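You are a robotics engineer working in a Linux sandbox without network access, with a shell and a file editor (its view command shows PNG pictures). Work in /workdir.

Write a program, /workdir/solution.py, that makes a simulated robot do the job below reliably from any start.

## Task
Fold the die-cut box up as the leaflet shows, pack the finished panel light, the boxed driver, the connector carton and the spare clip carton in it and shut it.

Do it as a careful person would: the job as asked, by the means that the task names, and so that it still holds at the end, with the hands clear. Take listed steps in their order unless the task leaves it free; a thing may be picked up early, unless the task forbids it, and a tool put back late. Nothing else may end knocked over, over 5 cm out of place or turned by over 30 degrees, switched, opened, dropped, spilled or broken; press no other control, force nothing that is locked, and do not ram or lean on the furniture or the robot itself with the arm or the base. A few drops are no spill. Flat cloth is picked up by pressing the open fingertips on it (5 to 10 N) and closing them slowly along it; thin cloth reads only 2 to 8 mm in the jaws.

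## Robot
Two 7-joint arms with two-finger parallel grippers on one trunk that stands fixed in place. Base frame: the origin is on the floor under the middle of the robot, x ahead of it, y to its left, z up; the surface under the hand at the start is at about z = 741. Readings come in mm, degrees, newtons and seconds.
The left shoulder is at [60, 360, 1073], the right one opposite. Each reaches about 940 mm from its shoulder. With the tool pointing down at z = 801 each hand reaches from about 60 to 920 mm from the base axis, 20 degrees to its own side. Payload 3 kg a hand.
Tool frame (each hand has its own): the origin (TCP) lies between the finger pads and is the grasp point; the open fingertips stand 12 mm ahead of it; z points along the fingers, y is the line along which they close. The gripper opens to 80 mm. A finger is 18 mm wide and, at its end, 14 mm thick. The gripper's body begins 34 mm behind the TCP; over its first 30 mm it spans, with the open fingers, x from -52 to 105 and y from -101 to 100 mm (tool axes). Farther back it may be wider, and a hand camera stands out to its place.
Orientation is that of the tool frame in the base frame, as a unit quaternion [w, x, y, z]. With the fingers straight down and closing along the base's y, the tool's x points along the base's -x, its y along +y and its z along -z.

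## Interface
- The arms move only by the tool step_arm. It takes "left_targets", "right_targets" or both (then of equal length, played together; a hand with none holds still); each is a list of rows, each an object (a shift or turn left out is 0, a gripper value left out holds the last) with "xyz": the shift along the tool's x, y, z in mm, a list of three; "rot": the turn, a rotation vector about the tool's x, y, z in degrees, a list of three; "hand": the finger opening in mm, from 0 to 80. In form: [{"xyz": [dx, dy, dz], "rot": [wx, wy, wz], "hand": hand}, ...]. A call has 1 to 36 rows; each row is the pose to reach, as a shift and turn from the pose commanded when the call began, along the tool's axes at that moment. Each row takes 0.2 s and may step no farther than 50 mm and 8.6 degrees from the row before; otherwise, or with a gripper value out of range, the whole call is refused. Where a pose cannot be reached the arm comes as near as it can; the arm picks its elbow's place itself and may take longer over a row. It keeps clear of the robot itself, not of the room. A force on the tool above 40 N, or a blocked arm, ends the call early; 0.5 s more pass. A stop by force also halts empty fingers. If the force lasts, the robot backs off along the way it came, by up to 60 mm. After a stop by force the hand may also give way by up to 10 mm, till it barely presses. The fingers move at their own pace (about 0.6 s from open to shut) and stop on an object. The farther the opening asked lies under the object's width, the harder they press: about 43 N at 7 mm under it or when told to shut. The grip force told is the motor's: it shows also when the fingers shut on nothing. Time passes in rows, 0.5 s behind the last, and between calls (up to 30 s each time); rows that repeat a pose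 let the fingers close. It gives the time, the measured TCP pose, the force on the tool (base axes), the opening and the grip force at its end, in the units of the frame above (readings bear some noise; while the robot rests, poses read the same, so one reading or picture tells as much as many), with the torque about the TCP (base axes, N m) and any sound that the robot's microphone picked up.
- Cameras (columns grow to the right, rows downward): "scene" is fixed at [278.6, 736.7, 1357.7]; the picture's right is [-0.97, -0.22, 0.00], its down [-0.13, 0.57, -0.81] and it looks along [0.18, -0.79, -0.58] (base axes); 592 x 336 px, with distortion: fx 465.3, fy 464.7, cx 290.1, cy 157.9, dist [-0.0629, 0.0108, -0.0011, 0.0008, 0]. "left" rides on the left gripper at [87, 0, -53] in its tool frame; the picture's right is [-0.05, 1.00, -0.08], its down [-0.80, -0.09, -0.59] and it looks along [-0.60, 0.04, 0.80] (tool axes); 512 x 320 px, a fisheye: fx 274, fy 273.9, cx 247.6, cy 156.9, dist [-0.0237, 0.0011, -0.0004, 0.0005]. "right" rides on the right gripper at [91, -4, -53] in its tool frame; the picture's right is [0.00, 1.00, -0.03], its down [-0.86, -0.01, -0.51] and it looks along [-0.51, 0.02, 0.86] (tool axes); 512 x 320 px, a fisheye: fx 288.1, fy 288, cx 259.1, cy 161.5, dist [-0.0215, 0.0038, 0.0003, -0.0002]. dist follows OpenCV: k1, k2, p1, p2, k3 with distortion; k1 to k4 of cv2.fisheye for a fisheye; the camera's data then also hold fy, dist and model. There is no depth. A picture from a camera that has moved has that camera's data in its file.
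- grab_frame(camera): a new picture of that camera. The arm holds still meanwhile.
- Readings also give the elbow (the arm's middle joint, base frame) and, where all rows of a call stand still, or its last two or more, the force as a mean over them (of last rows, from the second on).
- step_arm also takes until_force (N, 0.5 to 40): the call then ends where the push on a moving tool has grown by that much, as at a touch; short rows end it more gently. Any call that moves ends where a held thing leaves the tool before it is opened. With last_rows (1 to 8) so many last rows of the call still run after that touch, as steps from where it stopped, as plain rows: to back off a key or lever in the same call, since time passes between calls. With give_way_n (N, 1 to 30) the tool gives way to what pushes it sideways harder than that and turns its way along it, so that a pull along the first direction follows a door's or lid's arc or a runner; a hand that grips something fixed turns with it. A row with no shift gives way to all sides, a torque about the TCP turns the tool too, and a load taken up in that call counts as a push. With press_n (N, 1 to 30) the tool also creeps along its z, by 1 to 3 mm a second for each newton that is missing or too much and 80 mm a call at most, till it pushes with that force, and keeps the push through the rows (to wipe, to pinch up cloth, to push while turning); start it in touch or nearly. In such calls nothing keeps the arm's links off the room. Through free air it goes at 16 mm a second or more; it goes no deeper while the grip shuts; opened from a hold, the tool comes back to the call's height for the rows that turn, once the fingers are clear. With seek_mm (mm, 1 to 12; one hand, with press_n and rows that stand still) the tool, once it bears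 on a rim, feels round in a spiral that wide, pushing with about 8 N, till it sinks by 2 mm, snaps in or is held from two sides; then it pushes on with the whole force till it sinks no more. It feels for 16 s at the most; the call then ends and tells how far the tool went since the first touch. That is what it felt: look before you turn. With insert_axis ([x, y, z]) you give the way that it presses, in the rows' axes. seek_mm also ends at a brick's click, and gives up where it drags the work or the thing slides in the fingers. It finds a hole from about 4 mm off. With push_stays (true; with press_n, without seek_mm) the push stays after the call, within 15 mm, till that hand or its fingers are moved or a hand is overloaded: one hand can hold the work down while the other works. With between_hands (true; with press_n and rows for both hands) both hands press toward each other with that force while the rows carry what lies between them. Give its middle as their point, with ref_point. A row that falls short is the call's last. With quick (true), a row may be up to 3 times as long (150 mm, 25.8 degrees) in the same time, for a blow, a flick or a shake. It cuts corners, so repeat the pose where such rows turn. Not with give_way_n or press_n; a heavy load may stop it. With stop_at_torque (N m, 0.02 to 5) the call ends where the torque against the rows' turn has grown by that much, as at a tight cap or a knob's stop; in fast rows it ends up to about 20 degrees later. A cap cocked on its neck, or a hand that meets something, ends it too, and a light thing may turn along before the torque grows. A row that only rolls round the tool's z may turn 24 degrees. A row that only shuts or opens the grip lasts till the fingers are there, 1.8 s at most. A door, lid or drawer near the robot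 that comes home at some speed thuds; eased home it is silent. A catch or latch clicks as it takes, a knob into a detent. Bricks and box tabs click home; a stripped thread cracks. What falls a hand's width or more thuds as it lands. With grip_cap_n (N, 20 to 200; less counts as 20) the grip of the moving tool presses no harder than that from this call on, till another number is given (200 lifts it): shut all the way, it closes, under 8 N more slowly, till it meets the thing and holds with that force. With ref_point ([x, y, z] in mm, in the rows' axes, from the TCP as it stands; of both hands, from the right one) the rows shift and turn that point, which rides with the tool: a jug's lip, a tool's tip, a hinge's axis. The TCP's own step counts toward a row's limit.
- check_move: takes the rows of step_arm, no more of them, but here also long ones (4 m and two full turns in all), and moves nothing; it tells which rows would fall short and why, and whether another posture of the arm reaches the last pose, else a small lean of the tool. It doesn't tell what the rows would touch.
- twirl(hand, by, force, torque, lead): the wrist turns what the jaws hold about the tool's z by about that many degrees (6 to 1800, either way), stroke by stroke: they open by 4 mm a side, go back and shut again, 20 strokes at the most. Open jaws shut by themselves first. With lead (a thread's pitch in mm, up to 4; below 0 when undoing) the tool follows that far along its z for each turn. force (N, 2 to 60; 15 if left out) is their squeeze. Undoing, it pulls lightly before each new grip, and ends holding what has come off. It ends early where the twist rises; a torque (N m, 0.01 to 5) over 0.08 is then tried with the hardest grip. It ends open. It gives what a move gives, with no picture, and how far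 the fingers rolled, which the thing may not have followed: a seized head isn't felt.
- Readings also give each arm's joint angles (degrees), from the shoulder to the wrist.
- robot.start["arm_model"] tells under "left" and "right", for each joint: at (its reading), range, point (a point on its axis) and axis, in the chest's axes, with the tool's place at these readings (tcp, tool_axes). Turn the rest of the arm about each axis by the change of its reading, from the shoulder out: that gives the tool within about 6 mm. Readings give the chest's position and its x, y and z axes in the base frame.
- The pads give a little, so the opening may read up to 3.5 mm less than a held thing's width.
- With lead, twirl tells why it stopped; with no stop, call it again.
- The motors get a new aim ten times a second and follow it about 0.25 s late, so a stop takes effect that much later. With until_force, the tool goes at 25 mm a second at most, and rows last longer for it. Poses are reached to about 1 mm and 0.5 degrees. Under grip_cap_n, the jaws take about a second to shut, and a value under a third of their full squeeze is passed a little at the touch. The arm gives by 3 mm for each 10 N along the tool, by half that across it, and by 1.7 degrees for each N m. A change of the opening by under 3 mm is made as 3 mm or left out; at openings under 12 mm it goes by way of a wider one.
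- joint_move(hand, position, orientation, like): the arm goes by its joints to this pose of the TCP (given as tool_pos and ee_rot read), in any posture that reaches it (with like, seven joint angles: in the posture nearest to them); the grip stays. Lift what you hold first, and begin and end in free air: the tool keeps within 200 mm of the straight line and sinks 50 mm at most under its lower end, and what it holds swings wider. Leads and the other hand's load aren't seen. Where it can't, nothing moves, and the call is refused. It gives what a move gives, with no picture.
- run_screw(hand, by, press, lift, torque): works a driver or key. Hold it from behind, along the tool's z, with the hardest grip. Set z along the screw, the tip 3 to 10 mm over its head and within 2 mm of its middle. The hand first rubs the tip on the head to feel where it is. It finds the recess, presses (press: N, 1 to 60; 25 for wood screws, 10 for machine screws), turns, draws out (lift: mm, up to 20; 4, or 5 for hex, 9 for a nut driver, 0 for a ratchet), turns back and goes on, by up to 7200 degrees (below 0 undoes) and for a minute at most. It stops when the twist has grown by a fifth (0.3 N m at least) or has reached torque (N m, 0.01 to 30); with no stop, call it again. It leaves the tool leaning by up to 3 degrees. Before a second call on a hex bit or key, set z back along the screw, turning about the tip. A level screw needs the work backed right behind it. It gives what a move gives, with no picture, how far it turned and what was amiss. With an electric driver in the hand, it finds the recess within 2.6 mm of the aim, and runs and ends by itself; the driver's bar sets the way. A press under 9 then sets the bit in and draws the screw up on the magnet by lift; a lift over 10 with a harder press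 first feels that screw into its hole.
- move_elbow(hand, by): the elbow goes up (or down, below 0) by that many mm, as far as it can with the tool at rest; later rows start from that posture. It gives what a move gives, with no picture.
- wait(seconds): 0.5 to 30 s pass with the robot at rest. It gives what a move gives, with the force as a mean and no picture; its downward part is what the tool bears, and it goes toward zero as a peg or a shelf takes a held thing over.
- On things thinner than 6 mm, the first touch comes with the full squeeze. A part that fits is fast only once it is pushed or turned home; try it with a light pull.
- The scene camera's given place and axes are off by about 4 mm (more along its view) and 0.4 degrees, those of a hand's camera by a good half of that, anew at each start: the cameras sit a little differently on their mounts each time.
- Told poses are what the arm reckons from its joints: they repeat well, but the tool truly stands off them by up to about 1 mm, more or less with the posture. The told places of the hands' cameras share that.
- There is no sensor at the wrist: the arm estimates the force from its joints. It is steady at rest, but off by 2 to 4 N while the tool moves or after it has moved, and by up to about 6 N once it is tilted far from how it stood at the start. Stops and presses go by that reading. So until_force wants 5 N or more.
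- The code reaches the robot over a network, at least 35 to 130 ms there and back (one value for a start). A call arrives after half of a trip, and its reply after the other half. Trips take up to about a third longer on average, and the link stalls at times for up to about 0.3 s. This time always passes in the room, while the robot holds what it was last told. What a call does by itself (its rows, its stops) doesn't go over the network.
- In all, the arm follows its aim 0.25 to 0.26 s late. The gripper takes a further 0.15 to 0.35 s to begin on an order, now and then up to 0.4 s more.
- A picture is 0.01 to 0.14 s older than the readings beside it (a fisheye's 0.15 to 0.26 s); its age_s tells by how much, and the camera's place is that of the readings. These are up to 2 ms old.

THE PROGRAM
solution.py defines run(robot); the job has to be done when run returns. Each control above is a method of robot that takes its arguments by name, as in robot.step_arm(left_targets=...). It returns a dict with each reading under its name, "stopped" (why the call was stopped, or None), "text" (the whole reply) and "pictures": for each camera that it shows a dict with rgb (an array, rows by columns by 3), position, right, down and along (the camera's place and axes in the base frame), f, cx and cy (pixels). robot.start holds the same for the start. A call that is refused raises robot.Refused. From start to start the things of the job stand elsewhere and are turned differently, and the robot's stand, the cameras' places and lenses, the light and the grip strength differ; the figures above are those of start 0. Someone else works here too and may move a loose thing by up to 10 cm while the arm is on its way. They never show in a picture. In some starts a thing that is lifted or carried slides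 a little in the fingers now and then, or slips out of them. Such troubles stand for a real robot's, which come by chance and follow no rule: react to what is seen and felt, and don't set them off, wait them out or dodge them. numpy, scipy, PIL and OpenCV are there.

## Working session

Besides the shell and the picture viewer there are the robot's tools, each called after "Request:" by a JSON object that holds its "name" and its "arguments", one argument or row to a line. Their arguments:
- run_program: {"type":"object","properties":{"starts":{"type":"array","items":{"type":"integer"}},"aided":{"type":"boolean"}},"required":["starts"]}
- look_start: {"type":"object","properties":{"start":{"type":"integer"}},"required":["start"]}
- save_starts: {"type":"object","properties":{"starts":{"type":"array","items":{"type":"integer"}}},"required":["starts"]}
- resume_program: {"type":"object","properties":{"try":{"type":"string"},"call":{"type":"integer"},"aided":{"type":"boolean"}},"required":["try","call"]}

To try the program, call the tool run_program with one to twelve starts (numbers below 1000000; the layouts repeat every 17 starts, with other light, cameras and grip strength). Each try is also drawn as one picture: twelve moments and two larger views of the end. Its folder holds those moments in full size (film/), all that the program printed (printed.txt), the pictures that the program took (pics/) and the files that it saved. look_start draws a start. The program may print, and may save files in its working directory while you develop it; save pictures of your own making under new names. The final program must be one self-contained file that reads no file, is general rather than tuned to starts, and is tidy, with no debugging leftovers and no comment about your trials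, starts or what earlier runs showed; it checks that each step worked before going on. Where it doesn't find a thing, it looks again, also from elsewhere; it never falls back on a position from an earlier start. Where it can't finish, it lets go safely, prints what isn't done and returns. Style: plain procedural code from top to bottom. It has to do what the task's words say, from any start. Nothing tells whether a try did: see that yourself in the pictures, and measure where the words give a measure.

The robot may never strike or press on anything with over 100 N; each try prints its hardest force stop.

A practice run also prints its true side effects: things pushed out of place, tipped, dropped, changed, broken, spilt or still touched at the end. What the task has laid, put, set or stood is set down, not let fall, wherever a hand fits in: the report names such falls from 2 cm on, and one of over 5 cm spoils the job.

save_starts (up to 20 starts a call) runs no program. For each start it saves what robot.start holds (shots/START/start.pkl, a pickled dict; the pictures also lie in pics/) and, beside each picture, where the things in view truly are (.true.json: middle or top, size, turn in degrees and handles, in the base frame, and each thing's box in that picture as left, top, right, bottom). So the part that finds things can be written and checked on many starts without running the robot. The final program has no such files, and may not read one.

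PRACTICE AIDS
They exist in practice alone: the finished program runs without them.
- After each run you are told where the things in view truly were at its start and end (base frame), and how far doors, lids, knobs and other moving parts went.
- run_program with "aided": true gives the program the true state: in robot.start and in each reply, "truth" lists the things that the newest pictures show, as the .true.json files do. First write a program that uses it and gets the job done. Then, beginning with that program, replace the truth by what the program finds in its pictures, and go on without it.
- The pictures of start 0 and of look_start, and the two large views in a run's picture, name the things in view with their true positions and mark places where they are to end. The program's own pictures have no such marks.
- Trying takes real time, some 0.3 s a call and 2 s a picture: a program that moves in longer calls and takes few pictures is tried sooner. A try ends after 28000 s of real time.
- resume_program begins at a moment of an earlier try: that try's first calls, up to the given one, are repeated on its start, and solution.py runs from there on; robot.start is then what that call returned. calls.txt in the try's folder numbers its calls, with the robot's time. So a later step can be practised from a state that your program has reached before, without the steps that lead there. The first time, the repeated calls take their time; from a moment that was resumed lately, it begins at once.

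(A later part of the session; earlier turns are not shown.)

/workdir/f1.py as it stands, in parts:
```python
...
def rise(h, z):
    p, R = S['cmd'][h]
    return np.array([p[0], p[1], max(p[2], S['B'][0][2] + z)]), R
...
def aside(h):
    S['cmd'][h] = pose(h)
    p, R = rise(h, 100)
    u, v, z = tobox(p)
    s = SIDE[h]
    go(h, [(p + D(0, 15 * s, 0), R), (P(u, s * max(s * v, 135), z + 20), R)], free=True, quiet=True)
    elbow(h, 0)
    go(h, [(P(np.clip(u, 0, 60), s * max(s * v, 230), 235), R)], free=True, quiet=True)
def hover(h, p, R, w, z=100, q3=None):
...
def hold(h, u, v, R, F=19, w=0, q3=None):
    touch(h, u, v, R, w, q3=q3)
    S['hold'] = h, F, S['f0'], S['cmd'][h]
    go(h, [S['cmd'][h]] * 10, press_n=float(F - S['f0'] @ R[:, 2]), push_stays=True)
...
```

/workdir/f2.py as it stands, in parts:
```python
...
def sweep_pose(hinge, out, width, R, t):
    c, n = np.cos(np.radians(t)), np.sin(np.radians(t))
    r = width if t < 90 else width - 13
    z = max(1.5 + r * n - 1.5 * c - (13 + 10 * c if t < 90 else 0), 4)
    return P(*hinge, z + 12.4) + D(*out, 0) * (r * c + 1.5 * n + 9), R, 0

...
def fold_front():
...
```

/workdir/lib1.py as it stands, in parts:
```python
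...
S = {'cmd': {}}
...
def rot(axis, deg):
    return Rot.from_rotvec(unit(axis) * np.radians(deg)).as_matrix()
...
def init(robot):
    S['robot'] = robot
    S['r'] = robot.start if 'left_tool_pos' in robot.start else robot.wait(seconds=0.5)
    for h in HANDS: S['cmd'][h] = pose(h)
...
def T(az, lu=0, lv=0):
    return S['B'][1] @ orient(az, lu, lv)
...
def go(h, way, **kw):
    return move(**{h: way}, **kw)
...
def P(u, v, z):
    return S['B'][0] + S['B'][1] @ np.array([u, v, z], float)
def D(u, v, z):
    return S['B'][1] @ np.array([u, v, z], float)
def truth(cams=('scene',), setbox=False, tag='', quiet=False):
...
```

```bash
cd /workdir && cat f1.py f2.py m_full.py m.py; cat L.sh; ls
```

```text
PARK = {'left': (np.array([480, 300, 1030.0]), orient(120)), 'right': (np.array([480, -300, 1030.0]), orient(240))}
EDGES = {552: 300, 594: 330, 450: 290, 662: 470, 590: 400, 608: 430, 651: 450, 545: 370, 607: 415, 674: 440, 535: 385, 569: 335, 546: 350, 561: 353, 679: 485, 572: 440, 643: 460}
def rise(h, z):
    p, R = S['cmd'][h]
    return np.array([p[0], p[1], max(p[2], S['B'][0][2] + z)]), R
def park(h):
    go(h, [rise(h, 230), PARK[h]], free=True, quiet=True)
def elbow(h, q3):
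    q = S['r'][h + '_joint angles']
    if abs(q[2] - q3) > 12:
        p, R = S['cmd'][h]
        s = SIDE[h]
        q1 = np.degrees(np.arctan2(360 - s * p[1], p[0] - 60)) - 0.75 * q3
        like = [q1, abs(q[1]), q3, q[3], -0.8 * q3, q[5], s * (angles(h, R)[0] - 180) + q1 + 1.3 * q3]
        try: S['r'] = S['robot'].joint_move(hand=h, position=p.tolist(), orientation=R_quat(R), like=[float(a) for a in like]); S['n'] += 1
        except S['robot'].Refused as e: print(e)
        S['cmd'][h] = pose(h)
        print('elbow', h, q[2], S['r'][h + '_joint angles'][2])
SIDE = {'left': 1, 'right': -1}
def aside(h):
    S['cmd'][h] = pose(h)
    p, R = rise(h, 100)
    u, v, z = tobox(p)
    s = SIDE[h]
    go(h, [(p + D(0, 15 * s, 0), R), (P(u, s * max(s * v, 135), z + 20), R)], free=True, quiet=True)
    elbow(h, 0)
    go(h, [(P(np.clip(u, 0, 60), s * max(s * v, 230), 235), R)], free=True, quiet=True)
def hover(h, p, R, w, z=100, q3=None):
    up = rise(h, z)
    u, v, _ = tobox(p)
    s = SIDE[h]
    way = [up + (w,)]
    if tobox(up[0])[2] > 200: way.append((P(u, s * max(s * v, 135), z + 30), R, w))
    way.append((P(u, v, z), R, w))
    if q3 is not None:
        go(h, way, free=True, quiet=True); elbow(h, q3); way = []
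    return go(h, way + [(p, R, w)], free=True, quiet=True)
def touch(h, u, v, R, w=0, q3=None):
    cs = [R @ [x, y, 12.4] for x in (-9, 9) for y in (-w / 2 - 14, w / 2 + 14)]
    low = Z * min(c[2] for c in cs)
    hover(h, P(u, v, 9) - low, R, w, q3=q3)
    S['f0'] = force(h)
    go(h, [(P(u, v, -4) - low, R, w)], until_force=5, step=1.5, quiet=True)
def hold(h, u, v, R, F=19, w=0, q3=None):
    touch(h, u, v, R, w, q3=q3)
    S['hold'] = h, F, S['f0'], S['cmd'][h]
    go(h, [S['cmd'][h]] * 10, press_n=float(F - S['f0'] @ R[:, 2]), push_stays=True)
def rehold():
    h, F, f0, (p, R) = S['hold']
    if (force(h) - f0)[2] < 0.6 * F:
        S['cmd'][h] = pose(h)
        go(h, [(p + Z * 5, R)], step=4, quiet=True)
        go(h, [(p - Z * 6, R)], until_force=5, step=1.5, quiet=True)
        go(h, [S['cmd'][h]] * 10, press_n=float(F - f0 @ R[:, 2]), push_stays=True)
def drag(c, yaw):
    touch('left', 40, 70, T(180))
    touch('right', 60, -190, T(180))
    o, Q = S['B']
    turn = yaw - np.degrees(np.arctan2(Q[1, 0], Q[0, 0]))
    shift = np.array([c[0] - o[0], c[1] - o[1], 0])
    ways = {}
    for h in HANDS:
        p, R = S['cmd'][h]
        ways[h] = [(p - Z * k, R) for k in (1, 2, 3, 4)] + [(o + shift * t + rot(Z, turn * t) @ (p - o) - Z * 4, rot(Z, turn * t) @ R) for t in np.linspace(0, 1, 6)[1:]]
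    move(**ways, step=8, turn=2)
    move(left=[rise('left', 120)], right=[rise('right', 120)], free=True, quiet=True)
    truth(('left', 'right'), setbox=True)

def edge_lift(h, edge, out, radius, R0, q3, first, path, back, w=60):
    out = D(*out, 0)
    R0 = rot(np.cross(out, Z), -3) @ R0
    side = np.sign(R0[:, 1] @ out)
    e = P(*edge, 0)
    def at(x, z, g=w, lean=0):
        R = rot(D(-1, 0, 0), lean) @ R0
        return e - out * x + Z * z - R @ [0, g / 2 * side, 12.4], R, g
    hover(h, *at(-6, 7), 90, q3)
    if go(h, [at(-6, -4)], until_force=5, step=1.5, quiet=True)['stopped']:
        e[2] += pose(h)[0][2] - at(0, 0)[0][2]
    d = 6
    for attempt in range(6):
        rehold()
        way = [at(-6, -0.7)]
        for i in range(6):
            r = go(h, way + [at(d, -0.7)], step=1.4); way = []
            if r[h + '_grasp_force'] > 6.3 or r['stopped']: break
            d += min(4, (7.2 - r[h + '_grasp_force']) * 1.6)
        if not r['stopped']:
            r = go(h, [at(d + radius - np.sqrt(radius ** 2 - z ** 2), z) for z in (0.5, 2, 4, 6, 8, 10, 12, 14, 16, 18, 20, 22, 25)] + [at(d - 3 + x, z) for x, z in first], step=4)
            if not r['stopped'] and r[h + '_grasp_force'] > 1.2: break
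        go(h, [at(-6, 34), at(-6, 6), at(-6, 3), at(-6, 1.5)], step=12, quiet=True)
        d -= 1.5
    else: raise SystemExit
    go(h, [at(d - 4 + k[0], *k[1:]) for k in path], step=7)
    go(h, [at(d - 4 + k[0], *k[1:]) for k in back], step=10, free=True, quiet=True)
    truth((h,), tag='free', setbox=True)
    rehold()

def sweep_pose(hinge, out, width, R, t):
    c, n = np.cos(np.radians(t)), np.sin(np.radians(t))
    r = width if t < 90 else width - 13
    z = max(1.5 + r * n - 1.5 * c - (13 + 10 * c if t < 90 else 0), 4)
    return P(*hinge, z + 12.4) + D(*out, 0) * (r * c + 1.5 * n + 9), R, 0

def sweep(h, hinge, out, width, R, tops, back=80):
    at = lambda t: sweep_pose(hinge, out, width, R, t)
    hover(h, at(30)[0], R, 0, 80)
    way = [at(t) for t in np.linspace(30, 80, 6)]
    for top in tops:
        r = go(h, way + [at(t) for t in (95, 108, 120, 128, top - 12, top - 8, top - 5, top - 2, top)])
        way = [at(t) for t in (125, 105, back)]
    truth((h,), tag='held')
    go(h, way + [at(65), (at(65)[0] + Z * 45, R)], quiet=True, free=True)
    truth((h,), tag='free', setbox=True)

def fold_side(s):
    h, o = ('right', 'left') if s > 0 else ('left', 'right')
    if s < 0: hold(o, 45, -30, T(335, 14, -12), q3=30)
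    else: hold(o, -40, 25, T(180, -12, 12), q3=5)
    edge_lift(h, (172.8 * s, -10 * s), (s, 0), 53.3, T(180 + 90 * s), 30 if s > 0 else 5, [(14, 32), (24, 38)], [(36, 40, 42, -8 * s), (53, 42, 24, -14 * s)], [(15, 36, 24, -14 * s), (15, 75, 24, -14 * s)])
    sweep(h, (119.5 * s, -25 * s), (s, 0), 53.3, T(180 if s < 0 else 360, 0, -14 * s), np.linspace(147, 154, 6) + 2 * s)
    aside(h); aside(o)

def fold_ear(s, t):
    h = 'left' if t > 0 else 'right'
    R = T(180 - 90 * t, 3 * s, 0)
    hinge = P(119.5 * s, 94.3 * t, 1.5)
    def at(a, w):
        Q = rot(-R[:, 2], a * s * t)
        return hinge - R[:, 2] * 40 + Q @ D(0, 38 * t, 0), Q @ R, w
    hover(h, at(0, 0)[0] + D(6 * s, 0, 0), R, 56, 95)
    go(h, [at(0, 20), at(0, 5)])
    go(h, [at(a, 5) for a in np.linspace(0, 120, 16)])
    go(h, [at(a, 5) for a in np.linspace(120, 64, 8)] + [at(60, 30)] * 3 + [(at(60, 30)[0] + Z * 45, at(60, 30)[1])], quiet=True)
    if t > 0: return truth((h,), tag='free', setbox=True)
    R = T(180 - 90 * t)
    hover(h, P(118 * s, 135 * t, 36), R, 56, 85)
    go(h, [(P(118 * s, 70 * t, 36), R, 56)], step=12, quiet=True)
    go(h, [(P(122 * s, 68 * t, 36), R, 30), (P(122 * s, 68 * t, 36), R, 8)])
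    go(h, [(P(120 * s, 70 * t, 36), R, 30), (P(120 * s, 70 * t, 36), R, 50), (P(119 * s, 115 * t, 36), R, 56), (P(119 * s, 115 * t, 95), R, 56)], quiet=True, free=True, step=20)
    truth((h,), tag='free', setbox=True)

def fold_front():
    h = 'left'
    hold('right', 0, -38, T(270, 0, -16), q3=30)
    edge_lift(h, (0, 209), (0, 1), 80, T(180), 20, [(12, 35), (26, 47)], [(42, 53), (52, 54)], [(30, 49), (10, 34), (-8, 34)])
    at = lambda a, w: (P(0, 97.5 + 55 * np.cos(np.radians(a)), 45 + 47 * np.sin(np.radians(a))), T(180, 0, a / 15), w)
    go(h, [(P(0, 176, 48), T(180), 76), (P(0, 176, 26), T(180), 76), (P(0, 160, 30), T(180), 76), at(0, 60), at(0, 36), at(0, 12), at(0, 0), at(0, 0), at(0, 0)], step=6)
    truth((h,))
    go(h, [at(a, 0) for a in np.linspace(0, 91, 14)])
    truth((h,))
    go(h, [at(a, 0) for a in np.linspace(90, 50, 6)] + [at(50, 40)] * 3 + [(at(50, 40)[0] + Z * 45, T(180))], free=True)
    truth((h,), setbox=True)
    roll_over()

def roll_over():
    h = 'left'
    e = lambda a: np.array([np.cos(np.radians(a)), np.sin(np.radians(a))])
    def at(wall, slope, r, lean, w=None):
        top = np.array([97.5, 1.5]) + 53 * e(wall)
        q = top + 7 * e(wall + min(0.8 * (slope - wall), 90)) + r * e(slope) + 1.5 * e(slope - 90)
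        R = T(180, 0, lean)
        if w is not None: return P(0, *q) - R @ [0, -w / 2 - 14, 12.4], R, w
        w = (top + 1.5 * e(wall - 90) - q) @ e(wall - 90) / (e(-lean) @ e(wall - 90))
        return P(0, *q) - R @ [0, -w / 2, 12.4], R, w
    p, R, w = at(42, 75, 39, 5, 30)
    hover(h, p + D(0, 22, 0), R, w, 125)
    go(h, [(p, R, w), at(60, 99, 40, 12, 50), at(78, 125, 41, 18, 60), at(82, 150, 43, 22, 56)], step=10)
    truth((h,))
    go(h, [at(82, 162, 31, 22), at(82, 172, 31, 22)], step=4)
    truth((h,))
    go(h, [at(82, 180, 31, 22)], step=2)
    truth((h,))
    go(h, [at(88, 184, 31, 20)], step=2)
    truth((h,))
    aside('right')
    for a0, a1 in ((184, 200), (200, 220), (220, 245), (245, 260)):
        r = go(h, [at(89, a, 31, np.interp(a, [184, 240], [20, 0])) for a in np.linspace(a0, a1, 7)[1:]])
        truth((h,))
        if r['stopped']: return
    p, R = P(0, 94, 33), T(180)
    go(h, [(p, R, 12), (p, R, 7), (p, R, 7)])
    truth((h,))
    go(h, [(p, R, 40), (p + Z * 70, R, 40)], free=True)
    truth((h,), setbox=True)

def run(robot):
    init(robot)
    TT = {t['name']: t for t in robot.start['truth']}
    setB(TT)
    edge = EDGES[int(S['B'][0][0])]
    c = max(edge + 125, 480), min(20, TT['finished panel light']['centre'][1] - 345)
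    park('left'); park('right')
    for i in range(3):
        drag(c, -9)
        if np.linalg.norm(S['B'][0][:2] - c) < 12 and abs(S['B'][1][1, 0] + 0.15) < 0.05: break
    aside('left')
    fold_side(-1)
    fold_side(1)
    hold('right', 0, -170, T(270), 15, q3=10)
    fold_ear(1, 1); fold_ear(-1, 1)
    hold('left', 0, 140, T(90), 15, q3=5)
    aside('right')
    fold_ear(1, -1); fold_ear(-1, -1)
    aside('left'); aside('right')
    fold_front()

def run(robot):
    init(robot)
    S['B'] = (np.array([492, 22, 731.0]), rot(Z, -12))
    S['n'] = 0
    h, w = 'right', 60
    out = D(1, 0, 0)
    Rt = lambda t: rot(np.cross(out, Z), -t) @ T(270)
    corner = np.array([0, w / 2 * np.sign(Rt(0)[:, 1] @ out), 12.4])
    e = P(172.8, -5, 0)
    at = lambda x, z, t=3: (e - out * x + Z * z - Rt(t) @ corner + D(0, 0.18 * np.clip(x, 0, 14), 0), Rt(t), w)
    hover(h, *at(-5, 7, 3), 90, 30)
    go(h, [at(-5, 7, 3)] * 3)
    f0 = force(h)
    go(h, [at(-5, -5, 3)], until_force=5, step=1.5)
    e[2] = (pose(h)[0] + pose(h)[1] @ corner)[2]
    d = 6
    for i in range(6):
        r = go(h, [at(d, -1)], step=1.2)
        if r[h + '_grasp_force'] > 6.7: break
        d += min(4, (7.2 - r[h + '_grasp_force']) * 1.8)
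    for z in (0, 2, 4, 6, 8, 9, 10, 11, 12, 13, 14, 15, 16, 17, 18, 20, 22, 24, 26, 28):
        r = go(h, [at(d + 53.3 - np.sqrt(53.3 ** 2 - z ** 2), z)] * 3, step=0.7, quiet=2)
        print(z, np.round(S['B'][1].T @ (force(h) - f0), 1), r[h + '_grasp_force'], r[h + '_grip_width'], np.round(S['B'][1].T @ (pose(h)[0] + pose(h)[1] @ corner - e), 1))
        if r[h + '_grasp_force'] < 1: break
#!/bin/bash
d=$(ls -d runs/* | tail -1); echo $d; tr -d ',' < $d/log.txt | sed -e 's/\.0\([] ]\)/\1/g' | cut -c1-${1:-140}
L.sh
cam.py
f1.py
f2.py
kin.py
lib0.py
lib1.py
m.py
m_full.py
mont.py
pics
runs
shots
solution.py
start0
t1.py
t2.py
tile.py
tr.py
v
```

```bash
cd /workdir && ls runs/046_start12 && grep TRUTH runs/046_start12/log.txt | cut -c1-150; cat kin.py; cat t1.py
```

```text
calls.txt
film
film.png
log.txt
pics
printed.txt
solution.py
#10 TRUTH   [([489.0, 19.0, 733.0], 170.0, 0)]
#26 TRUTH free rSi=45 [([496.0, 20.0, 733.0], 170.0, 0)]
#34 TRUTH held rBaEa=-28 rFrEa=-28 rSi=147 [([495.0, 20.0, 733.0], 170.0, 0)]
#36 TRUTH free rBaEa=-9 rFrEa=-9 rSi=84 [([495.0, 20.0, 733.0], 170.0, 0)]
#70 TRUTH free lSi=49 rBaEa=-9 rFrEa=-9 rSi=87 [([487.0, 19.0, 733.0], 168.0, 0)]
#78 TRUTH held lBaEa=-23 lFrEa=-23 lSi=145 rBaEa=-9 rFrEa=-9 rSi=88 [([487.0, 18.0, 733.0], 168.0, 0)]
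#80 TRUTH free lBaEa=-7 lFrEa=-7 lSi=83 rBaEa=-9 rFrEa=-9 rSi=88 [([488.0, 18.0, 733.0], 168.0, 0)]
#95 TRUTH free lBaEa=-7 lFrEa=61 lSi=80 rBaEa=-9 [([487.0, 19.0, 733.0], 168.0, 0)]
#100 TRUTH free lBaEa=-7 rBaEa=-9 rFrEa=60 rSi=83 [([487.0, 19.0, 733.0], 168.0, 0)]
#117 TRUTH free lBaEa=90 lFrEa=61 lSi=82 rFrEa=60 rSi=83 [([488.0, 19.0, 733.0], 168.0, 0)]
#126 TRUTH free lFrEa=61 lSi=82 rBaEa=89 rFrEa=60 rSi=83 [([485.0, 19.0, 733.0], 168.0, 0)]
#145 TRUTH free InWa=4 WaTo=33 lBaEa=90 lFrEa=61 lSi=82 rBaEa=89 rFrEa=60 rSi=83 [([485.0, 17.0, 733.0], 168.0, 0)]
#147 TRUTH  FrWa=6 InWa=13 WaTo=70 lBaEa=90 lFrEa=61 lSi=82 rBaEa=89 rFrEa=60 rSi=83 [([486.0, 18.0, 733.0], 168.0, 0)]
#149 TRUTH  FrWa=91 InWa=-9 WaTo=4 lBaEa=90 lFrEa=92 lSi=71 rBaEa=89 rFrEa=92 rSi=71 [([486.0, 18.0, 733.0], 168.0, 0)]
#151 TRUTH  FrWa=43 WaTo=27 lBaEa=90 lFrEa=67 lSi=71 rBaEa=89 rFrEa=67 rSi=71 [([486.0, 18.0, 733.0], 168.0, 0)]
#154 TRUTH  FrWa=90 InWa=6 WaTo=48 lBaEa=90 lFrEa=103 lSi=73 rBaEa=89 rFrEa=103 rSi=73 [([486.0, 18.0, 733.0], 168.0, 0)]
#156 TRUTH  FrWa=92 InWa=9 WaTo=60 lBaEa=90 lFrEa=112 lSi=78 rBaEa=89 rFrEa=112 rSi=78 [([486.0, 18.0, 733.0], 168.0, 0)]
#158 TRUTH  FrWa=92 InWa=10 WaTo=64 lBaEa=90 lFrEa=116 lSi=80 rBaEa=89 rFrEa=115 rSi=80 [([486.0, 18.0, 733.0], 168.0, 0)]
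#160 TRUTH  FrWa=94 InWa=12 WaTo=66 lBaEa=90 lFrEa=118 lSi=82 rBaEa=89 rFrEa=118 rSi=82 [([486.0, 18.0, 733.0], 168.0, 0)]
#165 TRUTH  FrWa=93 InWa=15 WaTo=69 lBaEa=90 lFrEa=119 lSi=84 rBaEa=89 rFrEa=119 rSi=84 [([486.0, 16.0, 733.0], 168.0, 0)]
#167 TRUTH  FrWa=92 InWa=11 WaTo=69 lBaEa=90 lFrEa=106 lSi=84 rBaEa=89 rFrEa=105 rSi=84 [([487.0, 15.0, 733.0], 168.0, 0)]
import numpy as np
from scipy.spatial.transform import Rotation as Rot
A=[0,0,0,82.5,-82.5,0,88];Dd=[333,0,316,0,384,0,0];AL=np.radians([0,-90,90,90,-90,90,90])
LO=np.array([-164,-99,-164,6,-164,-33,-209.]);HI=np.array([164,99,164,174,164,179,119.])
def std(h,r):
    s=-1 if h=='left' else 1
    return np.radians([s*r[0],r[1],s*r[2],-r[3],s*r[4],180-r[5],s*(r[6]+45)])
def frames(h,r):
    q=std(h,r);T=np.eye(4);T[:3,3]=[60,360 if h=='left' else -360,740];F=[]
    for a,d,al,t in zip(A,Dd,AL,q):
        c,s,ca,sa=np.cos(t),np.sin(t),np.cos(al),np.sin(al)
        T=T@np.array([[c,-s,0,a],[s*ca,c*ca,-sa,-d*sa],[s*sa,c*sa,ca,d*ca],[0,0,0,1]]);F.append(T)
    t=np.radians(180+(45 if h=='left' else -45));c,s=np.cos(t),np.sin(t)
    F.append(T@np.array([[c,-s,0,0],[s,c,0,0],[0,0,1,207],[0,0,0,1]]))
    return F
SG={'left':np.array([-1,1,-1,-1,-1,-1,-1]),'right':np.array([1,1,1,-1,1,-1,1])}
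def ik(h,p,R,q0=None,q3=0,it=60):
    if q0 is None:
        az=np.degrees(np.arctan2(p[1]-(360 if h=='left' else -360),p[0]-60));s=SG[h][0]
        yaw=np.degrees(np.arctan2(-R[0,1],R[1,1])) if abs(R[2,1])<abs(R[2,0]) else np.degrees(np.arctan2(-R[1,0],-R[0,0]))
        q0=np.array([s*az,30,0,110,0,40,(s*(az-yaw)+225)%360-225.])
    q=np.array(q0,float)
    if q3 is not None:q[2]=q3
    for i in range(it):
        F=frames(h,q);T=F[-1]
        e=np.r_[p-T[:3,3],300*Rot.from_matrix(R@T[:3,:3].T).as_rotvec()]
        if np.linalg.norm(e)<0.2:break
        J=np.array([np.r_[np.cross(f[:3,2],T[:3,3]-f[:3,3]),300*f[:3,2]] for f in F[:7]]).T*SG[h]
        if q3 is not None:J[:,2]=0
        dq=np.degrees(J.T@np.linalg.solve(J@J.T+200*np.eye(6),e))
        q=np.clip(q+dq*min(1,15/np.abs(dq).max()),LO,HI);q[3]=max(q[3],28)
    return q,np.linalg.norm(e)
def seg(a,b,r,n=5): return [np.r_[np.array(a)+(np.array(b)-np.array(a))*t,r] for t in np.linspace(0,1,n)]
SPH={2:seg([0,0,-220],[0,0,-70],62),3:seg([0,0,-60],[0,0,60],62),4:seg([0,0,-310],[0,0,-210],60)+seg([0,80,-200],[0,80,-60],32,6)+seg([0,60,0],[0,85,0],48,2)+seg([0,25,-180],[0,55,-130],42,2),
 5:seg([0,0,-70],[0,0,10],50)+seg([40,0,0],[88,0,0],48,2),6:seg([0,0,-45],[0,0,80],46,6),
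 7:seg([0,-75,-80],[0,75,-80],32,8)+seg([0,-82,-54],[0,82,-54],22,10)+seg([30,0,-120],[60,0,-120],32,2)+seg([87,0,-53],[87,0,-53],21,1)+seg([35,0,-85],[75,0,-60],8,4)}
SPH[7]=[s for s in SPH[7] if s[2]!=-120]
SPH[7]+=seg([-36,0,-75],[-36,0,-75],20,1)
def spheres(h,q,w=80):
    F=frames(h,q);o=[];L=[]
    for k,s in SPH.items():
        s=np.array(s+([x for g in (-1,1) for x in seg([0,g*(w/2+14),-28],[0,g*(w/2+7),3],11,3)]+seg([0,35*SG[h][0]*-1,-125],[0,60*SG[h][0]*-1,-125],32,2) if k==7 else []))
        if h=='left' and k==4:s[:,1]*=-1
        if h=='left' and k==5:s[:,2]*=-1
        o.append(np.c_[s[:,:3]@F[k][:3,:3].T+F[k][:3,3],s[:,3]]);L+=[k+1]*len(s)
    return np.vstack(o),L
def clearance(qL,qR,wl=80,wr=80):
    a,la=spheres('left',qL,wl);b,lb=spheres('right',qR,wr)
    d=np.linalg.norm(a[:,None,:3]-b[None,:,:3],axis=2)-a[:,None,3]-b[None,:,3]
    i,j=np.unravel_index(d.argmin(),d.shape)
    return round(d.min()),la[i],lb[j]
Z=np.array([0,0,1.])
def unit(v):
    v=np.asarray(v,float);return v/np.linalg.norm(v)
def rot(axis,deg): return Rot.from_rotvec(unit(axis)*np.radians(deg)).as_matrix()
def tool(cam,lean=(0,0)):
    """cam: azimuth of tool x (deg); lean: degrees that the wrist leans toward +u,+v"""
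    R=rot(Z,cam)@np.diag([1.,-1,-1]);a=np.hypot(*lean)
    return rot([-lean[1],lean[0],0],a)@R if a else R
def pair(c,L,R):
    c=np.array([c[0],c[1],741.])
    qL,eL=ik('left',c+L[0],tool(*L[1:]));qR,eR=ik('right',c+R[0],tool(*R[1:]))
    return clearance(qL,qR),round(eL),round(eR),qL.round().astype(int).tolist(),qR.round().astype(int).tolist()
def show(name,L,R,cs=((500,50),(500,-140),(590,50),(590,-140))):
    o=[pair(c,L,R) for c in cs]
    print(name.ljust(14),' | '.join(f"{x[0][0]:4d}({x[0][1]}{x[0][2]}) e{x[1]},{x[2]} q4 {x[3][3]},{x[4][3]}" for x in o),'q7',o[0][3][6],o[0][4][6])
def pair2(c,L,R,q3=(0,0)):
    Q=rot(Z,c[2]);o=np.array([c[0],c[1],741.])
    qL,eL=ik('left',o+Q@np.array(L[0],float),Q@tool(*L[1:3]),q3=q3[0]);qR,eR=ik('right',o+Q@np.array(R[0],float),Q@tool(*R[1:3]),q3=q3[1])
    return clearance(qL,qR,L[3] if len(L)>3 else 0,R[3] if len(R)>3 else 0),round(eL),round(eR),qL.round().astype(int).tolist(),qR.round().astype(int).tolist()
CS=[(470,30),(490,-100),(580,30),(570,-110)]
def show2(name,L,R,yaw=10,q3=(0,0),cs=CS):
    o=[pair2((*c,yaw),L,R,q3) for c in cs]
    print(name.ljust(14),' | '.join(f"{x[0][0]:4d}({x[0][1]}{x[0][2]}) e{x[1]},{x[2]} q4 {x[3][3]},{x[4][3]}" for x in o),'q7',o[0][3][6],o[0][4][6])
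from kin import *
cs=[(480,20),(490,-100),(610,10),(565,-150)]
def worst(L,R,yaw,q3):
    o=[pair2((*c,yaw),L,R,q3) for c in cs]
    return min(x[0][0] for x in o),max(max(x[1],x[2]) for x in o)
yaw=-9
for H in [((40,-25,15),350,(14,-12)),((45,-30,15),335,(14,-12)),((45,-30,15),320,(14,-10))]:
   print('near',H,[worst(L,H,yaw,(5,30)) for L in (((-142,25,15),90,(-3,0),60),((-120,25,48),90,(-3,6),40),((-103,25,54),90,(-3,14),24),((-93,25,36),180,(0,14),0))])
for H in [((-40,25,15),180,(-12,12)),((-40,25,15),190,(-12,12)),((-40,25,15),200,(-12,12)),((-40,30,15),190,(-14,8)),((-40,30,15),200,(-8,12))]:
   print('far',H,[worst(H,R,yaw,(5,30)) for R in (((142,-25,15),270,(3,0),60),((120,-25,48),270,(3,-6),40),((103,-25,54),270,(3,-14),24),((93,-25,36),360,(0,-14),0))])
for H in [((0,-50,15),270,(0,-12)),((0,-25,15),270,(0,-12)),((0,-25,15),270,(0,-17))]:
   print('front',H,[worst(L,H,yaw,(20,30)) for L in (((0,120,70),180,(0,3),60),((0,97,92),180,(0,0),0),((0,122,92),180,(0,18),60),((0,107,77),180,(0,22),56),((0,85,60),180,(0,20),40))])
```

View /workdir/start0/pics/000_scene.png

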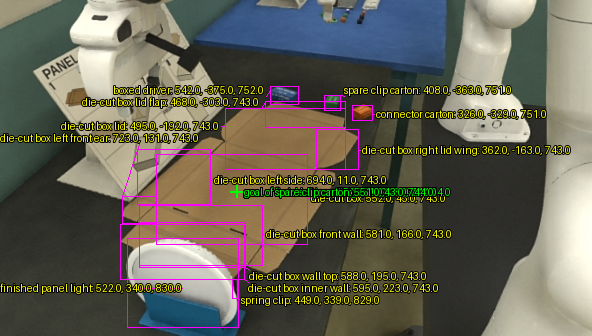

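```bash
cd /workdir && cat > m.py <<'EOF'

def pinch_ear(s, t, w=8):
    h = 'left' if t > 0 else 'right'
    R = T(180 - 90 * t)
    hover(h, P(118 * s, 135 * t, 36), R, 56, 85)
    go(h, [(P(118 * s, 70 * t, 36), R, 56)], step=12, quiet=True)
    go(h, [(P(122 * s, 68 * t, 36), R, 30), (P(122 * s, 68 * t, 36), R, w)])
    truth((h,), tag='pinch')
    go(h, [(P(120 * s, 70 * t, 36), R, 30), (P(120 * s, 70 * t, 36), R, 50)], quiet=True, step=20)
    truth((h,), tag='open')
    go(h, [(P(119 * s, 115 * t, 36), R, 56), (P(119 * s, 115 * t, 95), R, 56)], quiet=True, free=True, step=20)
    truth((h,), tag='free', setbox=True)

def run(robot):
    init(robot)
    S['B'] = (np.array([485, 19, 731.0]), rot(Z, -12))
    S['n'] = 0
    aside('left'); aside('right')
    hold('right', 45, -30, T(335, 14, -12), q3=30)
    h = 'left'
    pinch_ear(-1, 1)
    R = T(180, 0, 14)
    at = lambda t: sweep_pose((-119.5, 25), (-1, 0), 53.3, R, t)
    hover(h, at(60)[0], R, 0, 80)
    for top in (92, 97, 102):
        go(h, [at(t) for t in np.linspace(70, top, 8)])
        truth((h,), tag='held')
        go(h, [at(t) for t in np.linspace(top, 70, 16)])
        truth((h,), tag='free')
EOF
cat lib1.py f1.py f2.py m.py > solution.py
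```

```text
(no output)
```

Request:
{"name": "resume_program", "arguments": {
  "try": "046_start12",
  "call": 126,
  "aided": true
}}

```text
start 12: the program ran to its end; ended at 318 s after 30 calls; force stops 2, the hardest at 41 N; side effects: pz box is still touched; pz box left side is still touched; picture: runs/047_start12/film.png
truly, at the start (base frame, mm): die-cut box middle [546.0, 13.0, 733.0], turned 170.0 degrees; finished panel light middle [522.0, 382.0, 820.0], turned 4.0 degrees; die-cut box inside top [545.0, 11.0, 734.0], turned 170.0 degrees; boxed driver middle [453.0, -428.0, 742.0], turned -17.0 degrees; connector carton middle [631.0, -510.0, 741.0], turned -179.0 degrees; spare clip carton middle [709.0, -329.0, 741.0], turned -95.0 degrees; die-cut box right side middle [402.0, 37.0, 733.0], turned to 0.0 degrees (shut 90.0, open 0.0); die-cut box right front ear middle [423.0, 159.0, 733.0], turned to 0.0 degrees (shut 90.0, open 0.0); die-cut box front wall middle [567.0, 135.0, 733.0], turned to -0.0 degrees (shut 90.0, open 0.0); die-cut box wall top middle [572.0, 165.0, 733.0], turned to -0.0 degrees (shut 90.0, open 0.0); die-cut box inner wall middle [577.0, 194.0, 733.0], turned to -0.0 degrees (shut 90.0, open 0.0); die-cut box right back ear middle [381.0, -85.0, 733.0], turned to 0.0 degrees (shut 90.0, open 0.0); die-cut box back wall middle [525.0, -110.0, 733.0], turned to -0.0 degrees (shut 90.0, open 0.0); die-cut box lid middle [505.0, -227.0, 733.0], turned to 0.0 degrees (shut 90.0, open 0.0); die-cut box lid flap middle [486.0, -340.0, 733.0], turned to 0.0 degrees (shut 90.0, open 0.0); spring clip middle [450.0, 371.0, 819.0], turned to -0.0 degrees (shut 0.0, open 140.0)
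truly, at the end (base frame, mm): die-cut box middle [488.0, 22.0, 733.0], turned 167.0 degrees; finished panel light middle [522.0, 382.0, 820.0], turned 4.0 degrees; die-cut box inside top [488.0, 21.0, 734.0], turned 167.0 degrees; boxed driver middle [453.0, -428.0, 742.0], turned -17.0 degrees; connector carton middle [631.0, -510.0, 741.0], turned -179.0 degrees; spare clip carton middle [709.0, -329.0, 741.0], turned -95.0 degrees; die-cut box right side middle [369.0, 50.0, 759.0], turned to 84.8 degrees (shut 90.0, open 0.0); die-cut box left back ear middle [555.0, -89.0, 759.0], turned to 90.4 degrees (shut 90.0, open 0.0); die-cut box left side middle [604.0, -4.0, 759.0], turned to 90.4 degrees (shut 90.0, open 0.0); die-cut box right front ear middle [419.0, 135.0, 762.0], turned to 90.5 degrees (shut 90.0, open 0.0); die-cut box back wall middle [460.0, -99.0, 733.0], turned to 0.0 degrees (shut 90.0, open 0.0); die-cut box right back ear middle [377.0, -49.0, 762.0], turned to 89.3 degrees (shut 90.0, open 0.0); die-cut box front wall middle [516.0, 143.0, 733.0], turned to 0.0 degrees (shut 90.0, open 0.0); die-cut box wall top middle [523.0, 173.0, 733.0], turned to 0.3 degrees (shut 90.0, open 0.0); die-cut box lid middle [433.0, -215.0, 733.0], turned to -0.0 degrees (shut 90.0, open 0.0); die-cut box inner wall middle [529.0, 201.0, 733.0], turned to -0.0 degrees (shut 90.0, open 0.0)
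truly, parts that move: die-cut box right side turns from 90 (shut) to 0 (open) degrees: 0 at the start, 0 to 147.2 on the way, 84.8 at the end; die-cut box right front ear turns from 90 (shut) to 0 (open) degrees: 0 at the start, -28 to 172 on the way, 90.5 at the end; die-cut box front wall turns from 90 (shut) to 0 (open) degrees: -0 at the start, -0 to -0 on the way, 0 at the end; die-cut box wall top turns from 90 (shut) to 0 (open) degrees: -0 at the start, -0 to 0.3 on the way, 0.3 at the end; die-cut box inner wall turns from 90 (shut) to 0 (open) degrees: -0 at the start, -0 to -0 on the way, -0 at the end; die-cut box right back ear turns from 90 (shut) to 0 (open) degrees: 0 at the start, -28 to 172 on the way, 89.3 at the end; die-cut box back wall turns from 90 (shut) to 0 (open) degrees: -0 at the start, -0.2 to -0 on the way, 0 at the end; die-cut box lid turns from 90 (shut) to 0 (open) degrees: 0 at the start, 0 to 0.2 on the way, -0 at the end
```

```bash
cd /workdir && ./L.sh 150
```

```text
runs/047_start12
elbow right 2.2 39.8
#9 286s r [45.3 -29.8 17.5] e [-0.3 0.1 -0.6] 0.2 F [-2 -8 21] w 0 21 o [-1 -1 0] 
#12 292s l [-121.4 68.1 37.3] e [0.6 0.1 1.3] 0.3 F [2 -1 0] w 9.2 5 o [-2 -7 21] 
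#13 TRUTH pinch lBaEa=90 lFrEa=61 lSi=90 rBaEa=89 rFrEa=172 rSi=84 [([485 20 733] 168 0)]
#15 TRUTH open lBaEa=90 lFrEa=61 lSi=90 rBaEa=89 rFrEa=143 rSi=83 [([485 20 733] 168 0)]
#17 TRUTH free lBaEa=90 lFrEa=61 lSi=90 rBaEa=89 rFrEa=90 rSi=82 [([485 21 733] 168 0)]
#19 302s l [-129.1 25 54.3] e [-0.5 0 0.1] 0.4 F [-2 0 -1] w 0 21 o [-2 -9 22] 
#20 TRUTH held lBaEa=90 lFrEa=61 lSi=90 rBaEa=89 rFrEa=90 rSi=92 [([485 21 733] 168 0)]
#21 306s l [-147.8 25.2 47.2] e [0.4 0.2 0.1] 0.4 F [1 -1 -1] w 0 21 o [-2 -8 21] 
#22 TRUTH free lBaEa=90 lFrEa=61 lSi=90 rBaEa=89 rFrEa=90 rSi=85 [([485 21 733] 168 0)]
#23 308s l [-128.8 25.9 53.7] e [-3.7 0.9 -0.4] 0.2 F [-10 3 3] w 0 21 o [-1 -8 20] 
#24 TRUTH held lBaEa=90 lFrEa=61 lSi=90 rBaEa=89 rFrEa=90 rSi=92 [([485 21 733] 168 0)]
#25 312s l [-148.3 24.9 47.4] e [-0.2 -0.1 0.3] 0.4 F [1 -1 -1] w 0 21 o [-1 -7 21] 
#26 TRUTH free lBaEa=90 lFrEa=61 lSi=90 rBaEa=89 rFrEa=90 rSi=85 [([485 21 733] 168 0)]
#27 314s l [-125.2 25.2 52.5] e [-3.6 0.2 -1.1] 0.3 F [-8 0 0] w 0 21 o [2 -4 19] 
#28 TRUTH held lBaEa=90 lFrEa=61 lSi=90 rBaEa=89 rFrEa=90 rSi=92 [([488 22 733] 167 0)]
#29 318s l [-148.2 25.6 46.5] e [-0 0.6 -0.6] 0.4 F [1 0 -1] w 0 21 o [2 -4 20] 
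#30 TRUTH free lBaEa=90 lFrEa=61 lSi=90 rBaEa=89 rFrEa=90 rSi=85 [([488 22 733] 167 0)]
```

```bash
cd /workdir
python - <<'EOF'
s=open('f2.py').read()
a=s.index("    p, R, w = at(42, 75, 39, 5, 30)")
b=s.index("    aside('right')\n    for a0")
s=s[:a]+'''    p, R, w = at(42, 72, 45, 5, 30)
    hover(h, p + D(0, 22, 0), R, w, 125)
    go(h, [(p, R, w), at(60, 99, 45, 12, 50), at(74, 125, 45, 18, 60), at(77, 150, 45, 22, 56)], step=10)
    truth((h,))
    go(h, [at(77, 160, 29, 22), at(77, 168, 28, 22)], step=4)
    truth((h,))
    go(h, [at(78, 178, 28, 22)], step=2)
    truth((h,))
    go(h, [at(90, 180, 28, 20)], step=2)
    truth((h,))
    go(h, [at(91, 172, 28, 20)], step=2)
    truth((h,))
    go(h, [at(90, 184, 28, 20)], step=2)
    truth((h,))
'''+s[b:]
s=s.replace("at(89, a, 31,","at(90, a, 28,")
open('f2.py','w').write(s)
s=open('m.py').read()
s=s[:s.index("def run")]+'''def run(robot):
    init(robot)
    S['B'] = (np.array([488, 22, 731.0]), rot(Z, -13))
    S['n'] = 0
    aside('left'); aside('right')
    hold('right', 0, -170, T(270), 15, q3=10)
    pinch_ear(1, 1, 15)
    aside('left')
    fold_front()
'''
open('m.py','w').write(s)
EOF
cat lib1.py f1.py f2.py m.py > solution.py
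```

```text
(no output)
```

Request:
{"name": "resume_program", "arguments": {
  "try": "047_start12",
  "call": 156,
  "aided": true
}}

```text
start 12: the program ran to its end; ended at 415 s after 68 calls; force stops 0; side effects: none; picture: runs/048_start12/film.png
truly, at the start (base frame, mm): die-cut box middle [546.0, 13.0, 733.0], turned 170.0 degrees; finished panel light middle [522.0, 382.0, 820.0], turned 4.0 degrees; die-cut box inside top [545.0, 11.0, 734.0], turned 170.0 degrees; boxed driver middle [453.0, -428.0, 742.0], turned -17.0 degrees; connector carton middle [631.0, -510.0, 741.0], turned -179.0 degrees; spare clip carton middle [709.0, -329.0, 741.0], turned -95.0 degrees; die-cut box right side middle [402.0, 37.0, 733.0], turned to 0.0 degrees (shut 90.0, open 0.0); die-cut box right front ear middle [423.0, 159.0, 733.0], turned to 0.0 degrees (shut 90.0, open 0.0); die-cut box front wall middle [567.0, 135.0, 733.0], turned to -0.0 degrees (shut 90.0, open 0.0); die-cut box wall top middle [572.0, 165.0, 733.0], turned to -0.0 degrees (shut 90.0, open 0.0); die-cut box inner wall middle [577.0, 194.0, 733.0], turned to -0.0 degrees (shut 90.0, open 0.0); die-cut box right back ear middle [381.0, -85.0, 733.0], turned to 0.0 degrees (shut 90.0, open 0.0); die-cut box back wall middle [525.0, -110.0, 733.0], turned to -0.0 degrees (shut 90.0, open 0.0); die-cut box lid middle [505.0, -227.0, 733.0], turned to 0.0 degrees (shut 90.0, open 0.0); die-cut box lid flap middle [486.0, -340.0, 733.0], turned to 0.0 degrees (shut 90.0, open 0.0); spring clip middle [450.0, 371.0, 819.0], turned to -0.0 degrees (shut 0.0, open 140.0)
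truly, at the end (base frame, mm): die-cut box middle [487.0, 24.0, 733.0], turned 167.0 degrees; finished panel light middle [522.0, 382.0, 820.0], turned 4.0 degrees; die-cut box inside top [486.0, 23.0, 734.0], turned 167.0 degrees; boxed driver middle [453.0, -428.0, 742.0], turned -17.0 degrees; connector carton middle [631.0, -510.0, 741.0], turned -179.0 degrees; spare clip carton middle [709.0, -329.0, 741.0], turned -95.0 degrees; die-cut box inner wall middle [511.0, 130.0, 798.0], turned to 31.5 degrees (shut 90.0, open 0.0); die-cut box wall top middle [515.0, 150.0, 778.0], turned to 56.0 degrees (shut 90.0, open 0.0); die-cut box front wall middle [512.0, 135.0, 754.0], turned to 52.2 degrees (shut 90.0, open 0.0); die-cut box left front ear middle [599.0, 97.0, 762.0], turned to 87.5 degrees (shut 90.0, open 0.0); die-cut box right front ear middle [417.0, 138.0, 762.0], turned to 88.6 degrees (shut 90.0, open 0.0); die-cut box left side middle [606.0, -3.0, 759.0], turned to 83.9 degrees (shut 90.0, open 0.0); die-cut box right side middle [368.0, 52.0, 759.0], turned to 84.9 degrees (shut 90.0, open 0.0); die-cut box left back ear middle [556.0, -88.0, 762.0], turned to 90.2 degrees (shut 90.0, open 0.0); die-cut box right back ear middle [375.0, -47.0, 762.0], turned to 89.1 degrees (shut 90.0, open 0.0); die-cut box lid middle [432.0, -213.0, 733.0], turned to -0.0 degrees (shut 90.0, open 0.0)
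truly, parts that move: die-cut box right side turns from 90 (shut) to 0 (open) degrees: 0 at the start, 0 to 92 on the way, 84.9 at the end; die-cut box right front ear turns from 90 (shut) to 0 (open) degrees: 0 at the start, 0 to 172 on the way, 88.6 at the end; die-cut box front wall turns from 90 (shut) to 0 (open) degrees: -0 at the start, -0 to 90.9 on the way, 52.2 at the end; die-cut box wall top turns from 90 (shut) to 0 (open) degrees: -0 at the start, -0 to 98 on the way, 56 at the end; die-cut box inner wall turns from 90 (shut) to 0 (open) degrees: -0 at the start, -8.5 to 60.1 on the way, 31.5 at the end; die-cut box right back ear turns from 90 (shut) to 0 (open) degrees: 0 at the start, 0 to 89.4 on the way, 89.1 at the end; die-cut box back wall turns from 90 (shut) to 0 (open) degrees: -0 at the start, -0 to -0 on the way, -0 at the end; die-cut box lid turns from 90 (shut) to 0 (open) degrees: 0 at the start, 0 to 0 on the way, -0 at the end
```

```bash
cd /workdir && ./L.sh 150
```

```text
runs/048_start12
elbow left 20.3 -8.1
elbow right 47.1 16.8
#10 336s r [0.2 -170.2 15.5] e [0.3 0.5 -0.2] 0.1 F [-4 -4 17] w 0 21 o [0 -2 0] 
#13 343s l [122.1 67.9 35.9] e [0.1 -0.1 -0.1] 0.1 F [-1 0 0] w 14.9 1 o [-4 -4 14] 
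#14 TRUTH pinch lBaEa=90 lFrEa=169 lSi=76 rBaEa=89 [([486 22 733] 167 0)]
#16 TRUTH open lBaEa=90 lFrEa=142 lSi=77 rBaEa=89 [([486 22 733] 167 0)]
#18 TRUTH free lBaEa=90 lFrEa=87 lSi=77 rBaEa=89 [([486 22 733] 167 0)]
#24 356s r [0.3 -37.3 17.3] e [0.6 0.4 -0.4] 0.2 F [-4 -10 21] w 0 21 o [0 0 0] 
elbow left -8.6 19.7
#29 366s l [-0.3 178.5 14.6] e [-0.3 4.8 0.3] 0.5 F [0 11 2] w 62 6 o [-3 -8 18] 
#30 367s l [-0.1 177.9 14.2] e [-0.1 7 -0.1] 0.7 F [0 16 2] w 62.7 8 o [-5 -12 22] 
#31 372s l [-0.1 151.6 62.6] e [-0.1 3.6 0.6] 0.5 F [-1 7 5] w 61.4 4 o [-4 -9 19] 
#32 374s l [-0.4 125 72] e [-0.4 2 3] 0.7 F [-4 3 9] w 60.7 2 o [-4 -9 19] 
#34 TRUTH free InWa=3 WaTo=34 lBaEa=90 lFrEa=87 lSi=77 rBaEa=89 rFrEa=90 rSi=85 [([487 20 733] 167 0)]
#35 381s l [0.8 152.8 45.2] e [0.8 0.3 0.2] 0.4 F [2 0 2] w 2.6 28 o [-4 -8 19] 
#36 TRUTH  FrWa=6 InWa=13 WaTo=71 lBaEa=90 lFrEa=87 lSi=77 rBaEa=89 rFrEa=90 rSi=85 [([487 21 733] 167 0)]
#37 384s l [0.1 99.1 93] e [0.1 2.5 1] 1 F [-2 6 2] w 3 27 o [-3 -7 20] 
#38 TRUTH  FrWa=91 InWa=-8 WaTo=4 lBaEa=90 lFrEa=92 lSi=77 rBaEa=89 rFrEa=97 rSi=85 [([487 21 733] 167 0)]
#39 387s l [-0.3 133.3 125.2] e [-0.3 0.4 -0.8] 0.2 F [1 -1 1] w 39.9 0 o [-3 -7 20] 
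#40 TRUTH  FrWa=43 WaTo=27 lBaEa=90 lFrEa=87 lSi=77 rBaEa=89 rFrEa=90 rSi=85 [([487 21 733] 167 0)]
#42 392s l [0.5 109.5 78.1] e [0.5 -0.3 0.5] 0.2 F [3 0 3] w 55.8 0 o [-3 -7 20] 
#43 TRUTH  FrWa=83 InWa=8 WaTo=56 lBaEa=90 lFrEa=92 lSi=77 rBaEa=89 rFrEa=90 rSi=85 [([487 21 733] 167 0)]
#44 394s l [0.4 96.7 71.3] e [0.4 -1.3 2.7] 0.3 F [0 -2 8] w 37.3 2 o [-3 -6 20] 
#45 TRUTH  FrWa=82 InWa=10 WaTo=69 lBaEa=90 lFrEa=100 lSi=79 rBaEa=89 rFrEa=90 rSi=85 [([487 21 733] 167 0)]
#46 395s l [0.7 93.9 66.4] e [0.7 -1.9 3.4] 0.4 F [-2 -3 11] w 37.6 3 o [-3 -6 20] 
#47 TRUTH  FrWa=84 InWa=12 WaTo=74 lBaEa=90 lFrEa=105 lSi=82 rBaEa=89 rFrEa=92 rSi=85 [([487 21 733] 167 0)]
#48 397s l [0.7 85.7 64.3] e [0.7 0.5 1.1] 0.1 F [1 1 3] w 39.3 0 o [-3 -7 21] 
#49 TRUTH  FrWa=91 InWa=10 WaTo=75 lBaEa=90 lFrEa=114 lSi=85 rBaEa=89 rFrEa=102 rSi=86 [([487 21 733] 167 0)]
#50 398s l [0.6 85.4 67.6] e [0.6 0.8 -0.3] 0.2 F [1 1 1] w 37.3 1 o [-3 -6 20] 
#51 TRUTH  FrWa=91 InWa=8 WaTo=72 lBaEa=90 lFrEa=103 lSi=85 rBaEa=89 rFrEa=102 rSi=86 [([487 21 733] 167 0)]
#52 400s l [0.5 85 63.8] e [0.5 -0.1 2.9] 0.2 F [-1 1 10] w 38 4 o [-3 -6 20] 
#53 TRUTH  FrWa=91 InWa=11 WaTo=75 lBaEa=90 lFrEa=104 lSi=86 rBaEa=89 rFrEa=102 rSi=86 [([487 21 733] 167 0)]
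elbow right 46.4 30.5
#57 406s l [1 83.8 58.8] e [1 -0.6 4.7] 0.2 F [-3 1 13] w 37 1 o [0 -1 1] 
#58 TRUTH  FrWa=91 InWa=16 WaTo=83 lBaEa=90 lFrEa=104 lSi=90 rBaEa=89 rFrEa=102 rSi=90 [([487 21 733] 167 0)]
#59 408s l [0.9 83.3 54.1] e [0.9 -1.8 6.1] 0.2 F [-5 0 17] w 33.7 7 o [1 0 1] 
#60 TRUTH  FrWa=91 InWa=30 WaTo=85 lBaEa=90 lFrEa=100 lSi=92 rBaEa=89 rFrEa=100 rSi=92 [([487 21 733] 167 0)]
#61 410s l [1.2 87.9 44.9] e [1.2 -0.2 2.7] 0.1 F [-2 1 10] w 22.8 6 o [0 0 1] 
#62 TRUTH  FrWa=90 InWa=50 WaTo=98 lBaEa=90 lFrEa=92 lSi=90 rBaEa=89 rFrEa=92 rSi=90 [([487 21 733] 167 0)]
#63 412s l [1.2 89.8 42.3] e [1.2 -1.8 2.7] 0.2 F [-1 -2 11] w 18.8 13 o [0 0 1] 
#64 TRUTH  FrWa=90 InWa=60 WaTo=98 lBaEa=90 lFrEa=90 lSi=90 rBaEa=89 rFrEa=91 rSi=90 [([487 21 733] 167 0)]
#65 413s l [1.3 90 42.2] e [1.3 -4 9.2] 0.3 F [-6 -4 24] w 18.5 21 o [0 0 1] 
#66 TRUTH  FrWa=90 InWa=60 WaTo=98 lBaEa=90 lFrEa=90 lSi=90 rBaEa=89 rFrEa=90 rSi=90 [([487 21 733] 167 0)]
#67 415s l [0.2 93.8 101.1] e [0.2 -0.2 -1.9] 0.3 F [1 -1 -1] w 40.3 0 o [-1 -2 0] 
#68 TRUTH  FrWa=52 InWa=32 WaTo=56 lBaEa=90 lFrEa=88 lSi=84 rBaEa=89 rFrEa=89 rSi=85 [([487 24 733] 167 0)]
```

```bash
cd /workdir
cat > m.py <<'EOF'

def run(robot):
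    init(robot)
    S['B'] = (np.array([487, 21, 731.0]), rot(Z, -13))
    S['n'] = 0
    h = 'left'
    R = T(180)
    at = lambda w, z: (P(0, 99.5 - w / 2, z), R, w)
    go(h, [at(26, 42), at(29, 37), at(32, 32), at(32, 28), at(32, 28)], step=3)
    truth((h,))
    for w, z in ((27, 28), (23, 29), (19, 30), (15, 31), (11, 31), (7, 31)):
        go(h, [at(w, z)] * 3)
        truth((h,))
    go(h, [(at(9, 31)[0], R, 40)] * 4 + [(at(9, 100)[0], R, 40)])
    truth((h,))
EOF
cat lib1.py f1.py f2.py m.py > solution.py
```

```text
(no output)
```

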